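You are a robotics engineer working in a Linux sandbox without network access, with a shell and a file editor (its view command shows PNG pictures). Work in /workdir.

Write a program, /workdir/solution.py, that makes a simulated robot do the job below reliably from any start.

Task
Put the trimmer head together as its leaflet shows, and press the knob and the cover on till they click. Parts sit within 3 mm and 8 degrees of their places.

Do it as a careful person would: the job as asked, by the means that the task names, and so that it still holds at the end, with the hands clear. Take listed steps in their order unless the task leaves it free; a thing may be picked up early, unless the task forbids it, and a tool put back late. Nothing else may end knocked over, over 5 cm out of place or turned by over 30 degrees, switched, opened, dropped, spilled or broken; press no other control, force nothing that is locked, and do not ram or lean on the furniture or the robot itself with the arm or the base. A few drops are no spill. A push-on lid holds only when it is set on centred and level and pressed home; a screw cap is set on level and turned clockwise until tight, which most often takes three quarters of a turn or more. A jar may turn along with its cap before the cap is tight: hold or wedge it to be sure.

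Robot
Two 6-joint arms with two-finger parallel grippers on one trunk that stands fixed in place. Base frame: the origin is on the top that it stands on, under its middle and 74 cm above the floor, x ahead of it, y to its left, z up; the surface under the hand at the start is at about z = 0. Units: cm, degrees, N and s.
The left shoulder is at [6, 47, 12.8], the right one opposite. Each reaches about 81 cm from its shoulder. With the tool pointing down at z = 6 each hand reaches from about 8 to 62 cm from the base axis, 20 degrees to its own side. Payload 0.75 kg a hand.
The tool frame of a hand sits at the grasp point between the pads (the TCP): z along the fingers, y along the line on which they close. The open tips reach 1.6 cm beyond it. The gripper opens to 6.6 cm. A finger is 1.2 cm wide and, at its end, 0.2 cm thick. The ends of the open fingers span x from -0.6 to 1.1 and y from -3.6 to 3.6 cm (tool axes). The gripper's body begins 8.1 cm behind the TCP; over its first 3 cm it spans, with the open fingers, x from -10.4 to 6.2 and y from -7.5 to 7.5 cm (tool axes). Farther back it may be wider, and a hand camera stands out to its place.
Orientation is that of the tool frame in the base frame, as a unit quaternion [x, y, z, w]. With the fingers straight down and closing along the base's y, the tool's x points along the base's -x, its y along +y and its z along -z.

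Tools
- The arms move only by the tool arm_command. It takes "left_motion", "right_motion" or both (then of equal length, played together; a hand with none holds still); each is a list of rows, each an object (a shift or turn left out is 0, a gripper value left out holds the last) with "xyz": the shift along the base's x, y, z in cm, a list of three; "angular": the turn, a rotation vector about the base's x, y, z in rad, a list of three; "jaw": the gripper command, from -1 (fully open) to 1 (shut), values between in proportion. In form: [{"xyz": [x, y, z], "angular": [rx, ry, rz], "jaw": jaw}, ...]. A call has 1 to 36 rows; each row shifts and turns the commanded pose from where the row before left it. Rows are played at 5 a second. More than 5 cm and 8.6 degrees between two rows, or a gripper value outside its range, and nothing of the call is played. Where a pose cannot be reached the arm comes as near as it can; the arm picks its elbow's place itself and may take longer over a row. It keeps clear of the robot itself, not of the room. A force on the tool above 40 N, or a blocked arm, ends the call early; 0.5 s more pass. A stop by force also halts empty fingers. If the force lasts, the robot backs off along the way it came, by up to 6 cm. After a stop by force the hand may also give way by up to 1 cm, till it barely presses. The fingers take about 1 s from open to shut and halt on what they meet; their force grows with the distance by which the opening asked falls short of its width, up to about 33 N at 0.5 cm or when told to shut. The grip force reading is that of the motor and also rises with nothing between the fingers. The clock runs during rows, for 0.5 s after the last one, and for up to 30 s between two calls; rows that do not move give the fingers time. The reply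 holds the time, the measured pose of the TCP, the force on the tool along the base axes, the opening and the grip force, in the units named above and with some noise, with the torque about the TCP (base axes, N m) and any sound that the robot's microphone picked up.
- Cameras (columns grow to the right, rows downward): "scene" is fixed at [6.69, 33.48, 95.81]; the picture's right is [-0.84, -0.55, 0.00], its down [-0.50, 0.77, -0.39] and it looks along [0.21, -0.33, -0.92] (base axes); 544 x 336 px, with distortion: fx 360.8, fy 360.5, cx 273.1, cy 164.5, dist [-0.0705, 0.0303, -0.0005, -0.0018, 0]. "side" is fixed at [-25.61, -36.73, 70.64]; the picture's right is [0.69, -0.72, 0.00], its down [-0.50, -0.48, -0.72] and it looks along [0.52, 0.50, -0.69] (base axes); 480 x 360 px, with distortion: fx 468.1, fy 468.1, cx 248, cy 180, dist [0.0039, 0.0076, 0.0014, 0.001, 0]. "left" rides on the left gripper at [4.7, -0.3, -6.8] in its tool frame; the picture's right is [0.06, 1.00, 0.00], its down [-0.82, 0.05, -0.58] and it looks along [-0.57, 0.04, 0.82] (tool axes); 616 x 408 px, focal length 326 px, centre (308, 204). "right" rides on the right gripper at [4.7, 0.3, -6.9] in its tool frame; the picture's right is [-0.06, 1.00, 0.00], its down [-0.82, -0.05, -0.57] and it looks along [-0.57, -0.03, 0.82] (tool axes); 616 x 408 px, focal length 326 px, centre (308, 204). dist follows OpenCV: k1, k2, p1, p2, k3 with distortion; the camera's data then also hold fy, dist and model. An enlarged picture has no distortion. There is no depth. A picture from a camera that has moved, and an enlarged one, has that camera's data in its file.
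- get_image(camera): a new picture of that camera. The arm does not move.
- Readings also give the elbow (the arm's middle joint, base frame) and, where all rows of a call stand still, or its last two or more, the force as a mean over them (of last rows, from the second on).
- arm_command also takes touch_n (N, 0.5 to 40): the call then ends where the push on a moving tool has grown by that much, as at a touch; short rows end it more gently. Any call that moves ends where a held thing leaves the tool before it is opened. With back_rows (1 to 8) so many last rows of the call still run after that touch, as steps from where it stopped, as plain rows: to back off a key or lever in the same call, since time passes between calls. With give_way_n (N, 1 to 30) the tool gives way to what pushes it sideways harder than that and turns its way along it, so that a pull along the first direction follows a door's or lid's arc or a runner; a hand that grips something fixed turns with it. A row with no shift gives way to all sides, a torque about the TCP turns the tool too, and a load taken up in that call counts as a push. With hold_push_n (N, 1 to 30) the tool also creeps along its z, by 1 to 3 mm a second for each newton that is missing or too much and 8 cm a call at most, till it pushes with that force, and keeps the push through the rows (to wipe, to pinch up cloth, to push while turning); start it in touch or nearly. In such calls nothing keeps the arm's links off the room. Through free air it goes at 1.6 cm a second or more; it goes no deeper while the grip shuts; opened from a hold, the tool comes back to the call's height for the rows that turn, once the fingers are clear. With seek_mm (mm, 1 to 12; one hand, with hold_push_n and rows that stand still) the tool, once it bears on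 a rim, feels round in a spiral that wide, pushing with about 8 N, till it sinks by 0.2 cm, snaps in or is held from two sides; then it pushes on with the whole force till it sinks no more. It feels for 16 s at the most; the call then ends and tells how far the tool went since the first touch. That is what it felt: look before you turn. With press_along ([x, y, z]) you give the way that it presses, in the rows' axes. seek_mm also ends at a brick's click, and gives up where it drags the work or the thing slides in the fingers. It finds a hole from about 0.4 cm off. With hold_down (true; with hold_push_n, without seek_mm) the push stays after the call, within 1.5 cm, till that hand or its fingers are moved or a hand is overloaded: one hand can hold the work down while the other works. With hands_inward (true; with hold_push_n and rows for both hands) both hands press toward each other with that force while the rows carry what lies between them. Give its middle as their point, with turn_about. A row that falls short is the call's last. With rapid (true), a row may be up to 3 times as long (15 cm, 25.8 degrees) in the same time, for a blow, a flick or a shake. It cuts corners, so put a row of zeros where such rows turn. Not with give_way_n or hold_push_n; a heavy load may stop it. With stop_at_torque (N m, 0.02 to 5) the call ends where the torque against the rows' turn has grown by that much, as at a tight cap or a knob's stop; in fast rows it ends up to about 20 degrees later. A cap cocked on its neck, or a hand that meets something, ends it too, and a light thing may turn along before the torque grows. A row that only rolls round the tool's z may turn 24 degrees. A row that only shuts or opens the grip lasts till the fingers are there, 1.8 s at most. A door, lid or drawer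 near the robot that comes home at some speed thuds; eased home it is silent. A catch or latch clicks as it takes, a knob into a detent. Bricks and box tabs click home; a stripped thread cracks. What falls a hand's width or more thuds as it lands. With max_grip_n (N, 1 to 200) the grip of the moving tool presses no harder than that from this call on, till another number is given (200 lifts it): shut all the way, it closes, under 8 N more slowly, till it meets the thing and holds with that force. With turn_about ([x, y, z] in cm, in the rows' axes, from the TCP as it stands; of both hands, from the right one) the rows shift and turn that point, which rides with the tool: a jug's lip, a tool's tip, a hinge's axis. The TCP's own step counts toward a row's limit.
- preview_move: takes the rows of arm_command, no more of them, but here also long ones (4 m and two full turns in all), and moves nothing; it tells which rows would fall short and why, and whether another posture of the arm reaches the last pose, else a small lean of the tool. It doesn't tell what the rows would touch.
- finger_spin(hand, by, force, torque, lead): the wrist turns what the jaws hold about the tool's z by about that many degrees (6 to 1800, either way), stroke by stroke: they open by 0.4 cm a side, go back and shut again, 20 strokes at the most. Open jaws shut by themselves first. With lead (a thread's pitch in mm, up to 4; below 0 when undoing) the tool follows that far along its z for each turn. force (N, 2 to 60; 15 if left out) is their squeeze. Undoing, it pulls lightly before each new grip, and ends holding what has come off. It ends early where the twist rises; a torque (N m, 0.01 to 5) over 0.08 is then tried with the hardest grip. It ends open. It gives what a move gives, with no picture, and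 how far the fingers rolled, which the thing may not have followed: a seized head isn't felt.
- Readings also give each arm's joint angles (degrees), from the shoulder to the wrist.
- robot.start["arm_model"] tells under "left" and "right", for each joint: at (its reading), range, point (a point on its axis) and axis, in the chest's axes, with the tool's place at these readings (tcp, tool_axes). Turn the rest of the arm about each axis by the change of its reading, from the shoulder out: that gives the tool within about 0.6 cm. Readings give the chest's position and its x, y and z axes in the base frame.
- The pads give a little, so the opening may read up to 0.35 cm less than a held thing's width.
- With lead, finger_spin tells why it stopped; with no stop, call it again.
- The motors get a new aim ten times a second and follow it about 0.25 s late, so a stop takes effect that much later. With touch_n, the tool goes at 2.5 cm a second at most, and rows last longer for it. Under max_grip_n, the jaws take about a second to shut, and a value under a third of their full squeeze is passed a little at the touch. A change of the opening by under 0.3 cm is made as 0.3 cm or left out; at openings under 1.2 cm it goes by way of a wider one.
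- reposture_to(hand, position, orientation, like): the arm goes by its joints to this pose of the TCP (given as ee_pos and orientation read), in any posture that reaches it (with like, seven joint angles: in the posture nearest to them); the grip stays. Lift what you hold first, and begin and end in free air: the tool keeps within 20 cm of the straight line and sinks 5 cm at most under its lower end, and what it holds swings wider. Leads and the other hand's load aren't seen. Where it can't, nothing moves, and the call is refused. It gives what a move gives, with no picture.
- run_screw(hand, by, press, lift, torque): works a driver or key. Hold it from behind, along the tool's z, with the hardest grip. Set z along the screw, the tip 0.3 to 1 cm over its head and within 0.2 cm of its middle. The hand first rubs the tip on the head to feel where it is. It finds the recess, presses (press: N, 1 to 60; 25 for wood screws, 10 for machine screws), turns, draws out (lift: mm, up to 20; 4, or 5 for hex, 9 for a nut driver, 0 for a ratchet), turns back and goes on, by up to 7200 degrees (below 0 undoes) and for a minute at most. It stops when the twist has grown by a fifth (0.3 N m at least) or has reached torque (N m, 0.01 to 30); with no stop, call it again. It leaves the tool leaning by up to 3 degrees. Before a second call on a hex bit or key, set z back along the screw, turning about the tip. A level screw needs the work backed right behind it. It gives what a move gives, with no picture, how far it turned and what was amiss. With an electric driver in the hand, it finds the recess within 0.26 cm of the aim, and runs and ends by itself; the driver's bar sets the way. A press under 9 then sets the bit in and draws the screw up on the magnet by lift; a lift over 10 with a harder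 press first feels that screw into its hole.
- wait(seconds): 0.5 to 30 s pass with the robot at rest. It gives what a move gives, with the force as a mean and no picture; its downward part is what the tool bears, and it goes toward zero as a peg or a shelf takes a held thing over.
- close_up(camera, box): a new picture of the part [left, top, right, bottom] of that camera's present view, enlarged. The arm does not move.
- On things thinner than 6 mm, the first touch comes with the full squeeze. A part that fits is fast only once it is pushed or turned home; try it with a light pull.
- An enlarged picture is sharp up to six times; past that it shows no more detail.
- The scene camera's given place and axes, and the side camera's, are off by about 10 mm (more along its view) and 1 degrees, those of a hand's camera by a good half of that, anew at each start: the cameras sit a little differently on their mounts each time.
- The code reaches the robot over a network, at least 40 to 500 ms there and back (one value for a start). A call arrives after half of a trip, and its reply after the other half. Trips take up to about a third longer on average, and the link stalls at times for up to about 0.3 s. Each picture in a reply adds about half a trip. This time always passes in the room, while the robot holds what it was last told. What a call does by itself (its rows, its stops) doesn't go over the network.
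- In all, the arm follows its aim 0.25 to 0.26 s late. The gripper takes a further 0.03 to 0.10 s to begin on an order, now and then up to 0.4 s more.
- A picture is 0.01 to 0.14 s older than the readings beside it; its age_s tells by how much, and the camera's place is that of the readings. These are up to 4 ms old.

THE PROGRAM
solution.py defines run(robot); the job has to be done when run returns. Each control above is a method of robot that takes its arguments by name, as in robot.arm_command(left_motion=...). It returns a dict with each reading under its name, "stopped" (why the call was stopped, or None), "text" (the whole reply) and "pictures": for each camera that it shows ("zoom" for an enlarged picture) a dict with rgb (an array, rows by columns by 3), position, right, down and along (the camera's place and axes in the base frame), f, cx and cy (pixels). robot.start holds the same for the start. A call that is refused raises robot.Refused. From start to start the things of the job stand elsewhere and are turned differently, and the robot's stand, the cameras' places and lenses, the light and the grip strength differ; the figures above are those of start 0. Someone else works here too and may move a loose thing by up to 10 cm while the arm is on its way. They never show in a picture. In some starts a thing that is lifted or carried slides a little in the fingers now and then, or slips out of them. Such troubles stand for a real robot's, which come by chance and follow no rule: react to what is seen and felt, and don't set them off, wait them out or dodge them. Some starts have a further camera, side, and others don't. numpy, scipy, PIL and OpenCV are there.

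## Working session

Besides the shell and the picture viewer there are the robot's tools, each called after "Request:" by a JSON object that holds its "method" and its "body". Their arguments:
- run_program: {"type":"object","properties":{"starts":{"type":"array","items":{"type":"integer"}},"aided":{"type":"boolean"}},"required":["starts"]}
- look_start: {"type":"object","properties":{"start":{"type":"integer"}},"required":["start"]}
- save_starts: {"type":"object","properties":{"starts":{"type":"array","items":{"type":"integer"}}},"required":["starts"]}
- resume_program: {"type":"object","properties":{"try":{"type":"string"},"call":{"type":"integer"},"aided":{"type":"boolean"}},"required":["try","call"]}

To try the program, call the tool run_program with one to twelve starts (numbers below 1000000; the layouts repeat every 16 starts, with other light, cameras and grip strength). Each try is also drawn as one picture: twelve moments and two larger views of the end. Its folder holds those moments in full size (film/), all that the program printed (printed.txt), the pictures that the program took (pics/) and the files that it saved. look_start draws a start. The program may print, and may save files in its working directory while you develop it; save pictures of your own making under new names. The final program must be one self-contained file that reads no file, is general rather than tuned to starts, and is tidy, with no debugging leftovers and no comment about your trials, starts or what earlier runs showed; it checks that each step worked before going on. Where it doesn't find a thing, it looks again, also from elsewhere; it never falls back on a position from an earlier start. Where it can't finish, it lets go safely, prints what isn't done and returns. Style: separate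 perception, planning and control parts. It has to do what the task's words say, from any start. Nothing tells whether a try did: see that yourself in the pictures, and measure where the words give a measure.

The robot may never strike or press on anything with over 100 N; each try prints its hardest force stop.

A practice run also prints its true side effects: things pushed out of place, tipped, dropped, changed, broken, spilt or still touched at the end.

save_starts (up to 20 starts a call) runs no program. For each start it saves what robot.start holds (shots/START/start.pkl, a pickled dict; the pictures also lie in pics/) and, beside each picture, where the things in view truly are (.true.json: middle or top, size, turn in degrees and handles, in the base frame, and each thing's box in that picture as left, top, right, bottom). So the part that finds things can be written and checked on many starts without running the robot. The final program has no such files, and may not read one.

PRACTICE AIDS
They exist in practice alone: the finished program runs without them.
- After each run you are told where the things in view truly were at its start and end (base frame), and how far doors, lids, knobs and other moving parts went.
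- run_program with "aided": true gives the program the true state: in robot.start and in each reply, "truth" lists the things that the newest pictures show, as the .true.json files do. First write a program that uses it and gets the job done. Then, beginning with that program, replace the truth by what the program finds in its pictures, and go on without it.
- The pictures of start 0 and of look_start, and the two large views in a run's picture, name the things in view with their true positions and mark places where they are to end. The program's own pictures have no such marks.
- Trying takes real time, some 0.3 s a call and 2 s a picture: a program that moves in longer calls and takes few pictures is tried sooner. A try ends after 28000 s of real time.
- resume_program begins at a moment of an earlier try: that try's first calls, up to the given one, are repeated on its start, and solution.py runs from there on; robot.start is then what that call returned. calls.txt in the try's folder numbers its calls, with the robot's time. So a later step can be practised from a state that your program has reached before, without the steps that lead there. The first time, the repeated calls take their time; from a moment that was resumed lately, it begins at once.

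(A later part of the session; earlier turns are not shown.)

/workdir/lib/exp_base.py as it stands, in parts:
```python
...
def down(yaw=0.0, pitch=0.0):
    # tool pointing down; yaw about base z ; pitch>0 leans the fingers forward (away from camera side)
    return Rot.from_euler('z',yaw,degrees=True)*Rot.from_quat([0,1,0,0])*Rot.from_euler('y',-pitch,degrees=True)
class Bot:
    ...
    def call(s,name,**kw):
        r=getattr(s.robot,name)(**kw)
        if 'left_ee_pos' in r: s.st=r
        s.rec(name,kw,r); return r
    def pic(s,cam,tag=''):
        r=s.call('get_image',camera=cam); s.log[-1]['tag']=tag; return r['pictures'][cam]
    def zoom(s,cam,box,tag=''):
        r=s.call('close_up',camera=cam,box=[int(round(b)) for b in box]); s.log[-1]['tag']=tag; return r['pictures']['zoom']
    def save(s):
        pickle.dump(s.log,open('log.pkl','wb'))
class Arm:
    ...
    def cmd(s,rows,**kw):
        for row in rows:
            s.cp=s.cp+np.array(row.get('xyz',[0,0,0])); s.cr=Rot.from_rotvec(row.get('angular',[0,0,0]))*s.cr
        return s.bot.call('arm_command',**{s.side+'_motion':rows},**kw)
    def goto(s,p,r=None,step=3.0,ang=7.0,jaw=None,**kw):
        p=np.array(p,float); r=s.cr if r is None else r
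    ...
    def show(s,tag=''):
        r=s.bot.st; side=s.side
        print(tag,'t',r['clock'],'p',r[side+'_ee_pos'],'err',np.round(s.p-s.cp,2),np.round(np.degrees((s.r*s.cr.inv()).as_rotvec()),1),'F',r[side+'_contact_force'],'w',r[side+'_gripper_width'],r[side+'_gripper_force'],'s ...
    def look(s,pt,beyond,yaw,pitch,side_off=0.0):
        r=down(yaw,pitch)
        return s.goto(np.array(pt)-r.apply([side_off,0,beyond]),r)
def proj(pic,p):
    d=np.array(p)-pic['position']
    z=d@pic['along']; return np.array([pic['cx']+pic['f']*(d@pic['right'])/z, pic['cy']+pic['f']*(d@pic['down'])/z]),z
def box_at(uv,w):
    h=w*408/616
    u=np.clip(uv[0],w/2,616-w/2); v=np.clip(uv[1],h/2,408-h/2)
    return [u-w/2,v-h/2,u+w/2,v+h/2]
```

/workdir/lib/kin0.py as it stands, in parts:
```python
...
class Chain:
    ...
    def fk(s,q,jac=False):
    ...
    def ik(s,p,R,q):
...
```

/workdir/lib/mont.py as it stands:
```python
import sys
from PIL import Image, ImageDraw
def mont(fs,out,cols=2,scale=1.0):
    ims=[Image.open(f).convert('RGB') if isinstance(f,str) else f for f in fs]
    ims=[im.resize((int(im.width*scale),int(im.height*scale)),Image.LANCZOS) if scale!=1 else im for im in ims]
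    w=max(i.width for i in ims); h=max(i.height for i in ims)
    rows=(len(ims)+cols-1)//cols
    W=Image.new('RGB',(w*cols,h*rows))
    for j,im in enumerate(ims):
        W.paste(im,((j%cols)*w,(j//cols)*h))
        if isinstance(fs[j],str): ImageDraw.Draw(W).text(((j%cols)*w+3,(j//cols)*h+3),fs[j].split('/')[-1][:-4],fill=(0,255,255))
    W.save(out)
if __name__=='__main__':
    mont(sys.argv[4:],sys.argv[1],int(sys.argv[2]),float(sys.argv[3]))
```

```bash
cd /workdir; python3 - <<'EOF'
import pickle,sys,glob; sys.path.insert(0,'lib')
from kin0 import *
np.set_printoptions(precision=2,suppress=True,linewidth=190,floatmode='fixed',sign=' ')
L=pickle.load(open('runs/005_start0/log.pkl','rb'))
side='right';C=Chain(L[0]['r'],side); pq=None; X=[];Y=[]
for i,e in enumerate(L):
    if 'qc' in e:
        r=e['r']; q=np.radians(r[side+'_joint angles'])[C.use]
        qi=C.ik(np.array(r[side+'_ee_pos']),Rot.from_quat(r[side+'_orientation']).as_matrix(),q)
        qi=(qi+q)/2
        p,R,J,_=C.fk(qi,True)
        tau=-(J[:3].T@np.array(r[side+'_contact_force'])/100+J[3:].T@np.array(r[side+'_ft_torque']))
        X.append(np.degrees(e['qc']-qi));Y.append(tau)
        if i<40: print(i,X[-1],tau,np.array(r[side+'_ee_pos'])-e['cmd'][side][0], (np.array(r[side+'_ee_pos'])-pq) if pq is not None else '')
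        pq=np.array(r[side+'_ee_pos'])
X=np.array(X);Y=np.array(Y)
for j in range(6):
    a=np.polyfit(X[:,j],Y[:,j],1); print(j,a,np.std(Y[:,j]-np.polyval(a,X[:,j])),np.std(Y[:,j]))
EOF
```

```text
3 [ 0.60  1.16 -1.10 -0.56  0.38  0.32] [ 0.38  0.97  0.56  0.20  0.02  0.08] [ 0.12 -0.43  0.41] 
4 [ 0.73  1.11 -0.93 -0.74  0.31  0.49] [ 0.41  1.04  0.90  0.15  0.15 -0.08] [ 0.17 -0.41  0.47] [-0.21 -0.06 -0.19]
5 [ 0.62  1.14 -0.96 -0.56  0.34  0.43] [ 0.24  1.70  1.06  0.10  0.07  0.04] [ 0.17 -0.40  0.46] [-0.27 -0.06 -0.26]
6 [ 0.74  1.20 -1.01 -0.67  0.56  0.46] [ 0.38  0.82  0.82  0.25  0.26  0.06] [ 0.23 -0.36  0.49] [-0.20 -0.04 -0.22]
7 [ 0.62  1.17 -1.22 -0.49  0.68  0.29] [ 0.12  0.89  1.13  0.05  0.39  0.08] [ 0.18 -0.41  0.35] [-0.32 -0.14 -0.38]
8 [ 0.68  1.09 -1.10 -0.62  0.64  0.45] [ 0.49  1.08  0.54  0.28 -0.13  0.08] [ 0.20 -0.36  0.36] [-0.24 -0.03 -0.23]
9 [ 0.51  1.16 -1.20 -0.45  0.56  0.18] [ 0.56  0.52 -0.37  0.27 -0.49  0.09] [ 0.07 -0.38  0.36] [-0.40 -0.11 -0.24]
10 [ 0.63  1.12 -0.97 -0.57  0.56  0.31] [-0.11  1.10  0.89  0.04  0.14  0.08] [ 0.18 -0.32  0.43] [-0.16 -0.02 -0.16]
11 [ 0.50  1.12 -0.97 -0.40  0.64  0.19] [-0.08  0.97  0.38 -0.02 -0.12  0.03] [ 0.15 -0.27  0.40] [-0.29 -0.04 -0.26]
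12 [ 0.63  1.00 -0.95 -0.77  0.51  0.38] [ 0.01  0.80 -0.12  0.07 -0.43  0.05] [ 0.11 -0.27  0.33] [-0.31 -0.10 -0.30]
13 [ 0.50  0.98 -0.90 -0.66  0.36  0.22] [ 0.06  0.39 -0.48  0.12 -0.51  0.10] [ 0.06 -0.29  0.37] [-0.32 -0.11 -0.19]
14 [ 0.47  0.90 -0.80 -0.49  0.23  0.20] [ 0.35  0.53 -0.74  0.24 -0.79  0.06] [ 0.09 -0.30  0.36] [-0.23 -0.11 -0.23]
15 [ 0.59  0.85 -0.53 -0.56  0.19  0.29] [ 0.57  1.01  0.71  0.31  0.10  0.06] [ 0.20 -0.21  0.46] [-0.16 -0.01 -0.12]
16 [ 0.46  1.04 -0.75 -0.41  0.38  0.23] [ 0.24  1.34  1.02  0.17  0.13  0.10] [ 0.13 -0.21  0.49] [-0.33 -0.10 -0.19]
17 [ 0.45  1.02 -0.84 -0.41  0.36  0.17] [ 0.18  0.69  0.22  0.12 -0.18  0.08] [ 0.09 -0.26  0.43] [-0.04 -0.05 -0.06]
18 [ 0.37  1.00 -0.86 -0.37  0.36  0.08] [ 0.62  0.91  0.25  0.31 -0.21  0.05] [ 0.06 -0.27  0.38] [-0.03 -0.01 -0.05]
19 [ 0.37  0.92 -0.94 -0.41  0.37  0.09] [-0.15  0.64  0.08 -0.05 -0.24  0.05] [ 0.03 -0.28  0.31] [-0.03 -0.01 -0.07]
20 [ 0.37  0.93 -0.98 -0.41  0.41  0.09] [-0.28  0.59  0.17 -0.08 -0.14  0.04] [ 0.01 -0.29  0.28] [-0.02 -0.01 -0.03]
21 [ 0.23  0.75 -1.11 -0.65  0.08 -0.09] [-0.19 -0.12 -0.96 -0.03 -0.73  0.03] [-0.25 -0.38  0.08] [ 0.00  0.01  0.02]
22 [ 0.04  0.63 -1.39 -0.55  0.29 -0.11] [ 0.05 -0.37 -1.64 -0.04 -1.02 -0.07] [-0.39 -0.41 -0.15] [ 0.13  0.07 -0.01]
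23 [-0.09  0.44 -1.48 -0.80  0.42 -0.28] [-0.18 -0.42 -0.75 -0.17 -0.40 -0.10] [-0.56 -0.34 -0.34] [ 0.09  0.17  0.03]
24 [-0.15  0.33 -1.59 -0.86  0.25 -0.19] [-0.47 -1.25 -1.86 -0.26 -0.78 -0.12] [-0.68 -0.39 -0.48] [ 0.15  0.04  0.09]
25 [-0.10  0.15 -1.47 -0.78  0.04 -0.12] [-0.80 -1.13 -1.42 -0.41 -0.58 -0.07] [-0.64 -0.46 -0.56] [ 0.31  0.03  0.15]
26 [-0.15  0.02 -1.25 -0.71  0.07 -0.04] [-0.30 -1.14 -0.46 -0.16  0.15 -0.08] [-0.61 -0.35 -0.57] [ 0.29  0.20  0.22]
27 [-0.14 -0.13 -1.47 -0.65  0.33 -0.06] [ 0.21 -1.14 -0.02 -0.01  0.50 -0.11] [-0.61 -0.37 -0.78] [ 0.27  0.06  0.02]
28 [-0.06 -0.27 -1.55 -0.88  0.17  0.15] [-0.42 -1.78 -1.11 -0.20 -0.02 -0.06] [-0.67 -0.46 -0.95] [ 0.21  0.00  0.07]
29 [-0.19 -0.36 -1.29 -0.56  0.04  0.05] [-0.43 -1.70 -0.92 -0.20  0.05 -0.10] [-0.60 -0.40 -0.93] [ 0.33  0.14  0.26]
30 [-0.02 -0.46 -1.20 -0.80 -0.02  0.46] [-0.31 -1.91 -1.05 -0.07  0.11 -0.03] [-0.55 -0.43 -0.96] [ 0.32  0.06  0.21]
31 [-0.11 -0.60 -1.25 -0.66 -0.06  0.22] [-0.57 -1.74 -0.83 -0.21  0.14  0.07] [-0.60 -0.43 -1.11] [ 0.21  0.08  0.10]
32 [-0.14 -0.67 -1.22 -0.87 -0.13  0.24] [-0.24 -1.89 -0.79 -0.18  0.22 -0.08] [-0.68 -0.37 -1.14] [ 0.19  0.13  0.22]
33 [ 0.00 -0.68 -1.17 -1.04 -0.09  0.43] [-0.13 -1.30 -0.57 -0.11  0.15 -0.10] [-0.61 -0.39 -1.17] [ 0.33  0.06  0.22]
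34 [-0.16 -0.60 -1.25 -0.55  0.00  0.14] [-0.26 -1.58 -0.18 -0.20  0.57 -0.09] [-0.58 -0.37 -1.15] [ 0.30  0.09  0.27]
35 [-0.00 -0.69 -1.22 -0.80 -0.09  0.31] [-0.00 -1.81 -0.74 -0.08  0.30 -0.14] [-0.56 -0.40 -1.21] [ 0.28  0.04  0.20]
36 [-0.04 -0.70 -1.20 -0.99 -0.16  0.27] [-0.32 -1.92 -0.73 -0.17  0.38 -0.11] [-0.64 -0.37 -1.20] [ 0.19  0.10  0.26]
37 [-0.07 -0.40 -1.41 -0.90  0.51  0.34] [-0.56 -1.00  1.12 -0.32  1.30 -0.12] [-0.54 -0.24 -1.05] [ 0.36  0.19  0.41]
38 [-0.03 -0.50 -1.06 -0.92 -0.11  0.41] [-0.45 -1.61 -1.24 -0.29 -0.17 -0.12] [-0.57 -0.30 -1.01] [ 0.24  0.01  0.31]
39 [-0.11 -0.65 -1.09 -0.74 -0.15  0.41] [-0.20 -1.29  0.20 -0.16  0.73 -0.07] [-0.59 -0.32 -1.14] [ 0.24  0.04  0.13]
0 [ 0.76 -0.20] 0.24338856626616912 0.34125646894353523
1 [ 1.44 -0.59] 0.6237175840697814 1.2422493193874582
2 [ 2.35  2.63] 0.9630929721278241 1.2022948923020613
3 [ 0.41  0.31] 0.16259926251595053 0.1819674214056937
4 [-0.03  0.24] 0.759081959131159 0.759121103697664
5 [ 0.16 -0.05] 0.0680314191292746 0.07952783355272881
```

```bash
cd /workdir; python3 - <<'EOF'
s=open('lib/exp_base.py').read()
s=s.replace("""        return s.bot.call('arm_command',**{s.side+'_motion':rows},**kw)
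""","""        r=s.bot.call('arm_command',**{s.side+'_motion':rows},**kw)
        ex=extra(r)
        if ex: print('   !',ex)
        if 'out of reach' in r['text'] or r['stopped']: s.cp=s.p; s.cr=s.r
        return r
""")
s+='''
def extra(r):
    return [l for l in r['text'].split('\\n') if not any(l.startswith(k) for k in ['clock','left_','right_','chest','left joints','right joints'])]
'''
open('lib/exp_base.py','w').write(s)
EOF
cat lib/exp_base.py lib/kin0.py > solution.py; cat >> solution.py <<'EOF'
def run(robot):
    B=Bot(robot); R=B.arm['right']; L=B.arm['left']
    T={}
    for t in robot.start['truth']: T.setdefault(t['name'],[]).append(t)
    try:
        L.goto([30,40,28],down())
        for p in [[15,0,6],[10,0,6],[8,10,6],[20,30,6],[5,-28,6]]:
            r=robot.preview_move(right_motion=[{'xyz':(np.array(p)-R.cp).tolist()}]); print(p,r['text'], list(r))
        h=np.array(T['trimmer head housing'][0]['centre'])*[1,1,0]
        ex=np.array([np.cos(np.radians(-78)),np.sin(np.radians(-78)),0]); ey=np.cross([0,0,1],ex)
        for tag,pt,views in [('slot',h+ex*4.8+[0,0,3.3],[(102,-20,4),(102,0,4),(102,30,4.5),(60,0,4),(12,0,4),(12,-15,4)]),('bolt',h+[0,0,1.5],[(60,-20,6),(60,0,6),(60,15,6),(102,15,6)]),('notch',h+ey*4.8+[0,0,3.3],[(60,0,4),(102,-15,4),(30,15,4.5)])]:
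            for yaw,pitch,d in views:
                R.look(pt,d,yaw,pitch,-0.15*d); R.show(f'{yaw} {pitch}')
                p=B.pic('right',f'H {tag} {yaw} {pitch}')
                uv,z=proj(p,pt)
                B.zoom('right',box_at(uv,min(616,326*7/z)),'Hz')
        R.goto([30,-15,22],down(30))
        for jaw in [-1,-0.5,0,0.5,1]:
            R.cmd([{'jaw':jaw}]*5); R.show('jaw')
            p=B.pic('right',f'F {jaw}')
        # show the right gripper to the left camera
        R.cmd([{'jaw':0}]*5)
        R.goto([30,-5,18],down(0))
        L.goto([30,20,22],down(-90))
        L.goto([30,8,16],down(-90,50))
        B.pic('left','grip side')
        R.goto([30,-5,18],down(90))
        B.pic('left','grip front')
        R.goto([30,-5,18],down(45))
        B.pic('left','grip 45')
    finally:
        B.save()
EOF
```

```text
(no output)
```

Request:
{"method": "run_program", "body": {"starts": [0], "aided": true}}

```text
start 0: the program ran to its end; ended at 88 s after 65 calls; force stops 0; side effects: none; picture: runs/006_start0/film.png
truly, at the start (base frame, cm): trimmer head housing middle [32.8, -1.7, 1.9], turned -78.0 degrees; line eyelet middle [39.1, 20.3, 0.9], turned 9.0 degrees; line eyelet middle [16.6, 15.1, 0.9], turned -136.0 degrees; drive hub middle [23.3, 3.3, 1.1], turned 161.0 degrees; bump spring middle [29.5, 9.1, 1.3], turned 8.0 degrees; wound spool middle [21.3, 29.7, 2.2], turned -94.0 degrees; bump knob middle [43.9, -10.6, 1.4], turned -23.0 degrees; spool cover middle [15.0, -13.4, 1.3], turned -38.0 degrees; trimmer head leaflet middle [61.4, -5.8, 13.3], turned -98.0 degrees
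truly, at the end (base frame, cm): trimmer head housing middle [32.8, -1.7, 1.9], turned -78.0 degrees; line eyelet middle [39.1, 20.3, 0.9], turned 9.0 degrees; line eyelet middle [16.6, 15.1, 0.9], turned -136.0 degrees; drive hub middle [23.3, 3.3, 1.1], turned 161.0 degrees; bump spring middle [29.5, 9.1, 1.3], turned 8.0 degrees; wound spool middle [21.3, 29.7, 2.2], turned -94.0 degrees; bump knob middle [43.9, -10.6, 1.4], turned -23.0 degrees; spool cover middle [15.0, -13.4, 1.3], turned -38.0 degrees; trimmer head leaflet middle [61.4, -5.8, 13.3], turned -98.0 degrees
 from here; it does with the tool turned by [0.0, 30.0, 0.0] degrees about the base axes) ['stopped', 'text', 'right hand would fall short', 'truth', 'pictures']
102 -20 t 8.6 p [33.51, -6.24, 7.2] err [-0.12 -0.63 -0.06] [-0.5  2.  -1.3] F [-6.5, -10.6, -1.6] w 6.6 0.0 stop None
102 0 t 11.6 p [33.62, -7.31, 6.49] err [-0.3  -0.33 -0.81] [-1.4  2.3 -0.2] F [6.1, 10.0, -1.2] w 6.6 0.0 stop None
102 30 t 14.9 p [34.07, -9.49, 6.22] err [-0.32 -0.32 -0.64] [-1.1  2.2  0.9] F [7.6, 7.2, -2.7] w 6.6 0.1 stop None
60 0 t 18.9 p [33.36, -7.6, 7.33] err [-0.14 -0.69  0.03] [0.3 1.3 0.1] F [-5.7, -7.3, -0.3] w 6.6 0.0 stop None
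12 0 t 22.7 p [33.18, -7.03, 7.35] err [-0.03 -0.51  0.05] [0.6 0.1 0.1] F [-0.1, -2.9, 0.3] w 6.6 0.0 stop None
12 -15 t 25.6 p [33.8, -6.76, 7.35] err [-0.44 -0.46  0.03] [ 0.2 -0.2 -0.3] F [-7.6, -9.4, -0.8] w 6.6 0.2 stop None
   ! ['right hand out of reach, approached as far as the arm can: row 6 (row 6: the arm is stretched; short by 0.5 cm and 3.0 degrees)']
60 -20 t 29.2 p [33.51, -2.27, 7.36] err [0. 0. 0.] [0. 0. 0.] F [-4.2, -5.5, 0.8] w 6.6 0.1 stop None
60 0 t 32.4 p [32.41, -2.67, 6.57] err [ 0.06 -0.19 -0.93] [-0.9  0.7  0.1] F [6.5, 10.8, 0.0] w 6.6 0.0 stop None
60 15 t 35.5 p [31.68, -3.89, 6.35] err [ 0.09 -0.09 -0.71] [-0.9  0.4  0.2] F [6.0, 9.3, -1.3] w 6.6 0.0 stop None
102 15 t 39.4 p [32.79, -4.21, 7.06] err [-0.51 -0.14 -0.  ] [0.  0.9 0.4] F [-5.4, -7.8, -0.6] w 6.6 0.0 stop None
60 0 t 43.3 p [37.22, -1.53, 7.19] err [ 0.02 -0.31 -0.11] [-0.1  0.2  0.5] F [-7.7, -12.3, -1.1] w 6.6 0.1 stop None
   ! ['right hand out of reach, approached as far as the arm can: row 6 (row 6: the arm is stretched; short by 0.3 cm and 6.0 degrees)']
102 -15 t 46.8 p [37.4, -0.72, 7.13] err [0. 0. 0.] [0. 0. 0.] F [-0.4, -0.8, 1.5] w 6.6 0.1 stop None
30 15 t 51.1 p [35.77, -1.68, 6.4] err [-0.15 -0.07 -1.07] [-2.6  0.1  0.3] F [6.6, 11.2, -1.7] w 6.6 0.1 stop None
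jaw t 57.0 p [29.88, -14.51, 21.75] err [-0.12  0.49 -0.25] [-1.7 -0.4  0.7] F [4.3, 6.1, 1.1] w 6.6 0.1 stop None
jaw t 59.9 p [29.82, -14.6, 21.78] err [-0.18  0.4  -0.22] [-1.9 -0.1  0.7] F [-0.1, 1.2, -2.3] w 5.0 0.2 stop None
jaw t 62.8 p [29.7, -14.56, 21.81] err [-0.3   0.44 -0.19] [-1.7  0.   0.9] F [-0.5, 0.3, -1.4] w 3.3 0.0 stop None
jaw t 65.7 p [29.79, -14.56, 21.87] err [-0.21  0.44 -0.13] [-1.6 -0.2  0.7] F [1.8, 3.5, 0.6] w 1.6 0.0 stop None
jaw t 68.5 p [29.75, -14.64, 21.9] err [-0.25  0.36 -0.1 ] [-1.7 -0.1  0.7] F [-1.1, -0.2, -3.0] w 0.0 26.3 stop None
```

```bash
cd /workdir; d=$(ls -d runs/* | tail -1); cut -c1-330 $d/printed.txt | head -10; python3 lib/mont.py tmp/m.png 3 0.85 $(ls $d/pics/*zoom.png | sed -n '1,5p;7,9p;12p') $(ls $d/pics/*left.png | tail -3)
```

```text
[15, 0, 6] right hand would fall short: row 1 (row 1: the arm would meet the robot's body; short by 3.0 cm and 0.0 degrees; no clear posture reaches the last pose from here; it does with the tool turned by [-11.0, 11.0, 0.0] degrees about the base axes) ['stopped', 'text', 'right hand would fall short', 'truth', 'pictures']
[10, 0, 6] right hand would fall short: row 1 (row 1: the arm would meet the robot's body; short by 8.9 cm and 0.0 degrees; no clear posture reaches the last pose from here; it does with the tool turned by [0.0, 30.0, 0.0] degrees about the base axes) ['stopped', 'text', 'right hand would fall short', 'truth', 'pictures']
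[8, 10, 6] right hand would fall short: row 1 (row 1: the arm would meet the robot's body; short by 14.8 cm and 0.0 degrees; no clear posture reaches the last pose from here) ['stopped', 'text', 'right hand would fall short', 'truth', 'pictures']
[20, 30, 6] right hand would fall short: row 1 (row 1: the arm is stretched; short by 29.4 cm and 0.0 degrees; no clear posture reaches the last pose from here) ['stopped', 'text', 'right hand would fall short', 'truth', 'pictures']
[5, -28, 6] right hand would fall short: row 1 (row 1: the arm would meet the robot's body; short by 8.3 cm and 0.0 degrees; no clear posture reaches the last pose from here; it does with the tool turned by [0.0, 30.0, 0.0] degrees about the base axes) ['stopped', 'text', 'right hand would fall short', 'truth', 'pictures']
102 -20 t 8.6 p [33.51, -6.24, 7.2] err [-0.12 -0.63 -0.06] [-0.5  2.  -1.3] F [-6.5, -10.6, -1.6] w 6.6 0.0 stop None
102 0 t 11.6 p [33.62, -7.31, 6.49] err [-0.3  -0.33 -0.81] [-1.4  2.3 -0.2] F [6.1, 10.0, -1.2] w 6.6 0.0 stop None
102 30 t 14.9 p [34.07, -9.49, 6.22] err [-0.32 -0.32 -0.64] [-1.1  2.2  0.9] F [7.6, 7.2, -2.7] w 6.6 0.1 stop None
60 0 t 18.9 p [33.36, -7.6, 7.33] err [-0.14 -0.69  0.03] [0.3 1.3 0.1] F [-5.7, -7.3, -0.3] w 6.6 0.0 stop None
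12 0 t 22.7 p [33.18, -7.03, 7.35] err [-0.03 -0.51  0.05] [0.6 0.1 0.1] F [-0.1, -2.9, 0.3] w 6.6 0.0 stop None
```

View /workdir/tmp/m.png

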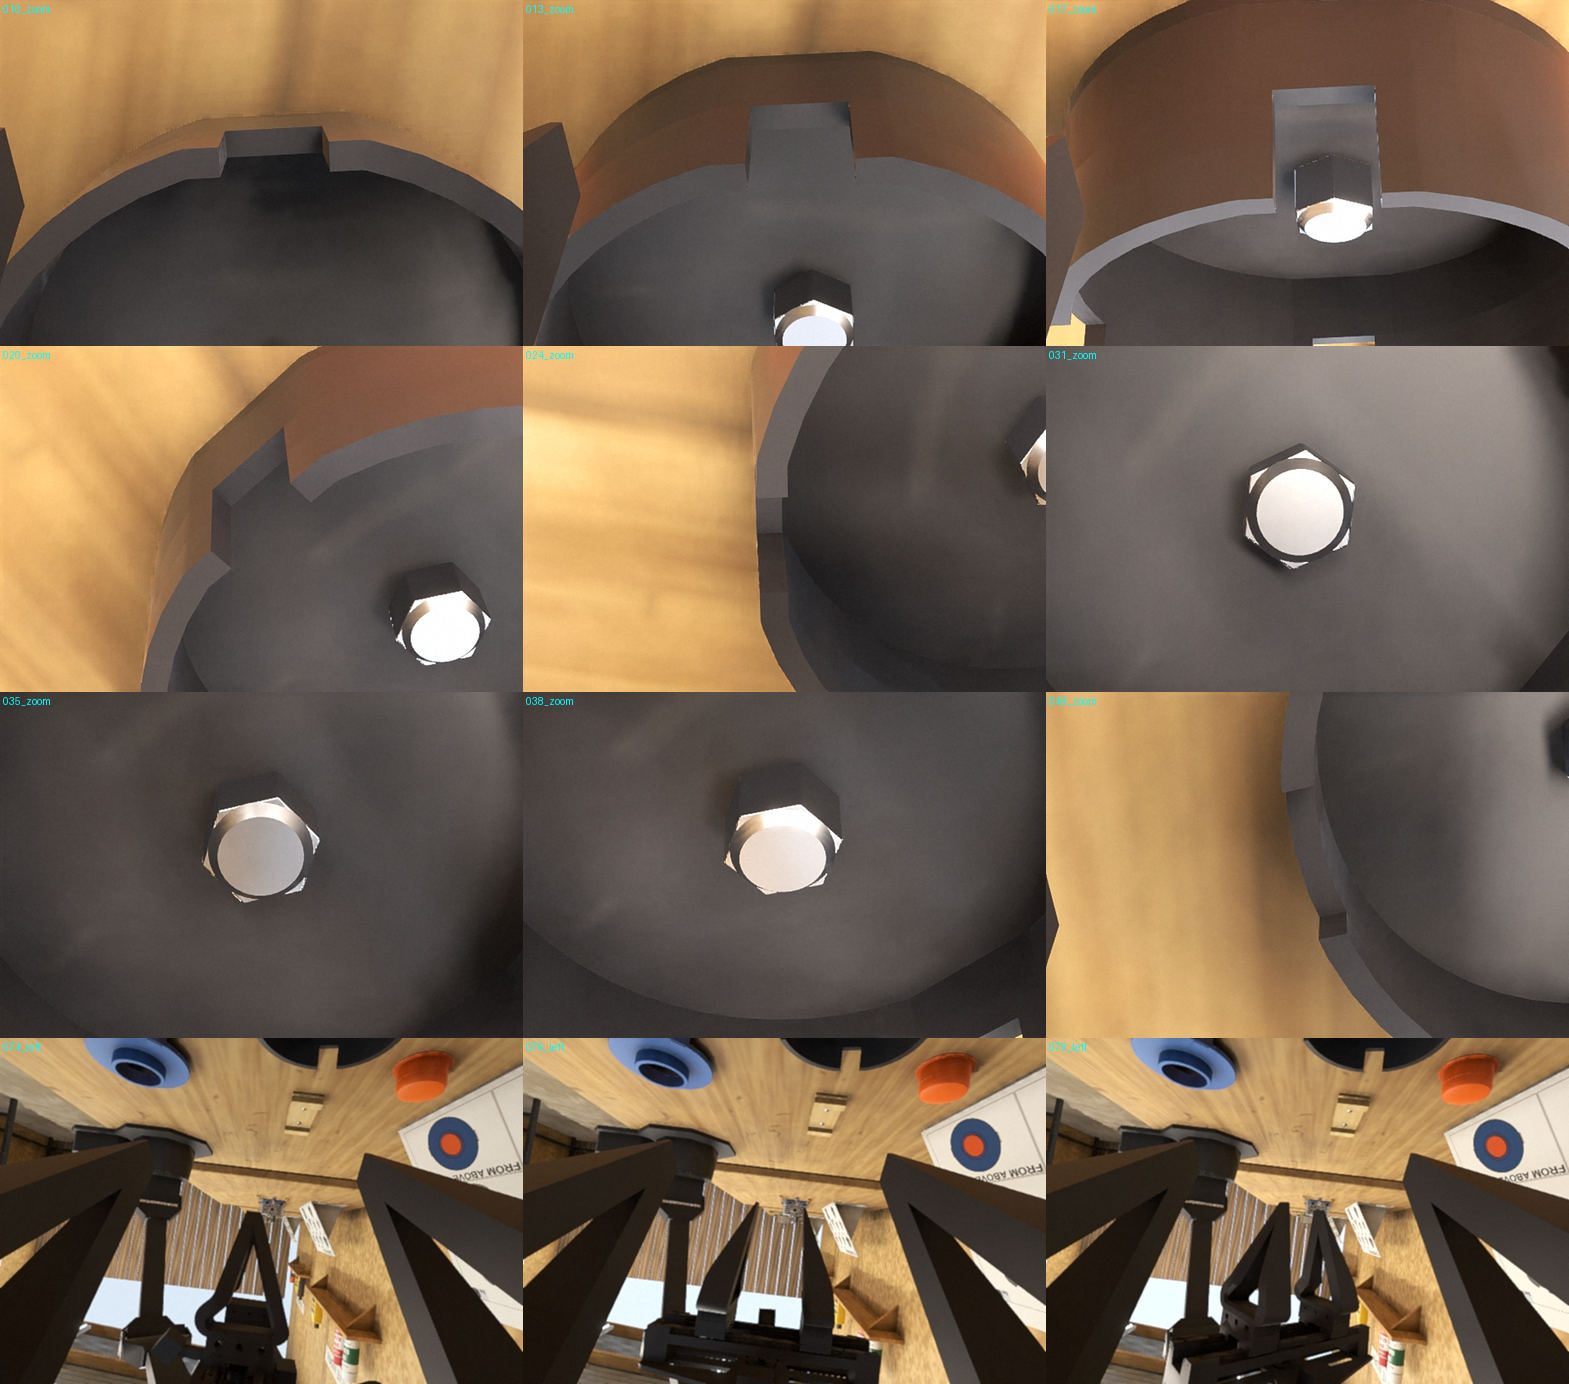

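```bash
cd /workdir; cat lib/exp_base.py lib/kin0.py > solution.py; cat >> solution.py <<'EOF'
import re
def run(robot):
    B=Bot(robot); R=B.arm['right']; L=B.arm['left']
    L.goto([30,47,28],down())
    R.goto([30,-20,20],down(30))
    first=True
    for z in [1.5,12]:
      for y in [-38,-30,-20,-10,0,10,15]:
        out=[]
        for yaw in [-60,0,45,90,135,180,225]:
            w=np.radians(yaw-30)
            rows=[{'xyz':(np.array([30 if y<10 else 24,y,z])-R.cp).tolist(),'angular':[0,0,w]}]+[{'xyz':[-1,0,0]}]*33
            r=robot.preview_move(right_motion=rows)
            m=re.search(r'\(row (\d+): ([^;]*)',r['text'])
            if first: print(r['text']); first=False
            out.append(f"{(30 if y<10 else 24)-int(m.group(1))+2:3d}{m.group(2)[-4:]}" if m else '  ok   ')
        print(z,y,*out)
EOF
```

```text
(no output)
```

Request:
{"method": "run_program", "body": {"starts": [0], "aided": true}}

```text
start 0: the program ran to its end; ended at 51 s after 100 calls; force stops 0; side effects: none; picture: runs/007_start0/film.png
truly, at the start (base frame, cm): trimmer head housing middle [32.8, -1.7, 1.9], turned -78.0 degrees; line eyelet middle [39.1, 20.3, 0.9], turned 9.0 degrees; line eyelet middle [16.6, 15.1, 0.9], turned -136.0 degrees; drive hub middle [23.3, 3.3, 1.1], turned 161.0 degrees; bump spring middle [29.5, 9.1, 1.3], turned 8.0 degrees; wound spool middle [21.3, 29.7, 2.2], turned -94.0 degrees; bump knob middle [43.9, -10.6, 1.4], turned -23.0 degrees; spool cover middle [15.0, -13.4, 1.3], turned -38.0 degrees; trimmer head leaflet middle [61.4, -5.8, 13.3], turned -98.0 degrees
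truly, at the end (base frame, cm): trimmer head housing middle [32.8, -1.7, 1.9], turned -78.0 degrees; line eyelet middle [39.1, 20.3, 0.9], turned 9.0 degrees; line eyelet middle [16.6, 15.1, 0.9], turned -136.0 degrees; drive hub middle [23.3, 3.3, 1.1], turned 161.0 degrees; bump spring middle [29.5, 9.1, 1.3], turned 8.0 degrees; wound spool middle [21.3, 29.7, 2.2], turned -94.0 degrees; bump knob middle [43.9, -10.6, 1.4], turned -23.0 degrees; spool cover middle [15.0, -13.4, 1.3], turned -38.0 degrees; trimmer head leaflet middle [61.4, -5.8, 13.3], turned -98.0 degrees
right hand would fall short: row 10, 11, 12, 13, 14, 15, 16, 17, 18, 19, 20, 21, 22, 23, 24, 25, 26, 27, 28, 29, 30, 31, 32, 33, 34 (row 10: the arm would meet the robot's body; short by 0.5 cm and 0.0 degrees; no clear posture reaches the last pose from here)
1.5 -38  22body  20body  16body  22body  22body  20body  31der)
1.5 -30  11body  10body  10body  10body  10body  10body  31der)
1.5 -20  13body  13body  12body  12body  12body  12body  13body
1.5 -10  15body  15body  15body  14body  14body  15body  15body
1.5 0  18body  17body  17body  17body  17body  17body  17body
1.5 10  20body  20body  19body  19body  19body  25der)  20body
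1.5 15  25ched  25ched  25der)  25der)  25der)  25der)  25ched
12 -38   9body   9body   8body   8body   9body   8body  31der)
12 -30  11body  10body  10body  10body  10body  10body  31der)
12 -20  13body  13body  12body  12body  12body  12body  13body
12 -10  15body  15body  15body  14body  14body  15body  15body
12 0  18body  17body  17body  17body  17body  17body  17body
12 10  25ched  25ched  25ched  25ched  25ched  25ched  25ched
12 15  25ched  25ched  25ched  25ched  25ched  25ched  25ched
```

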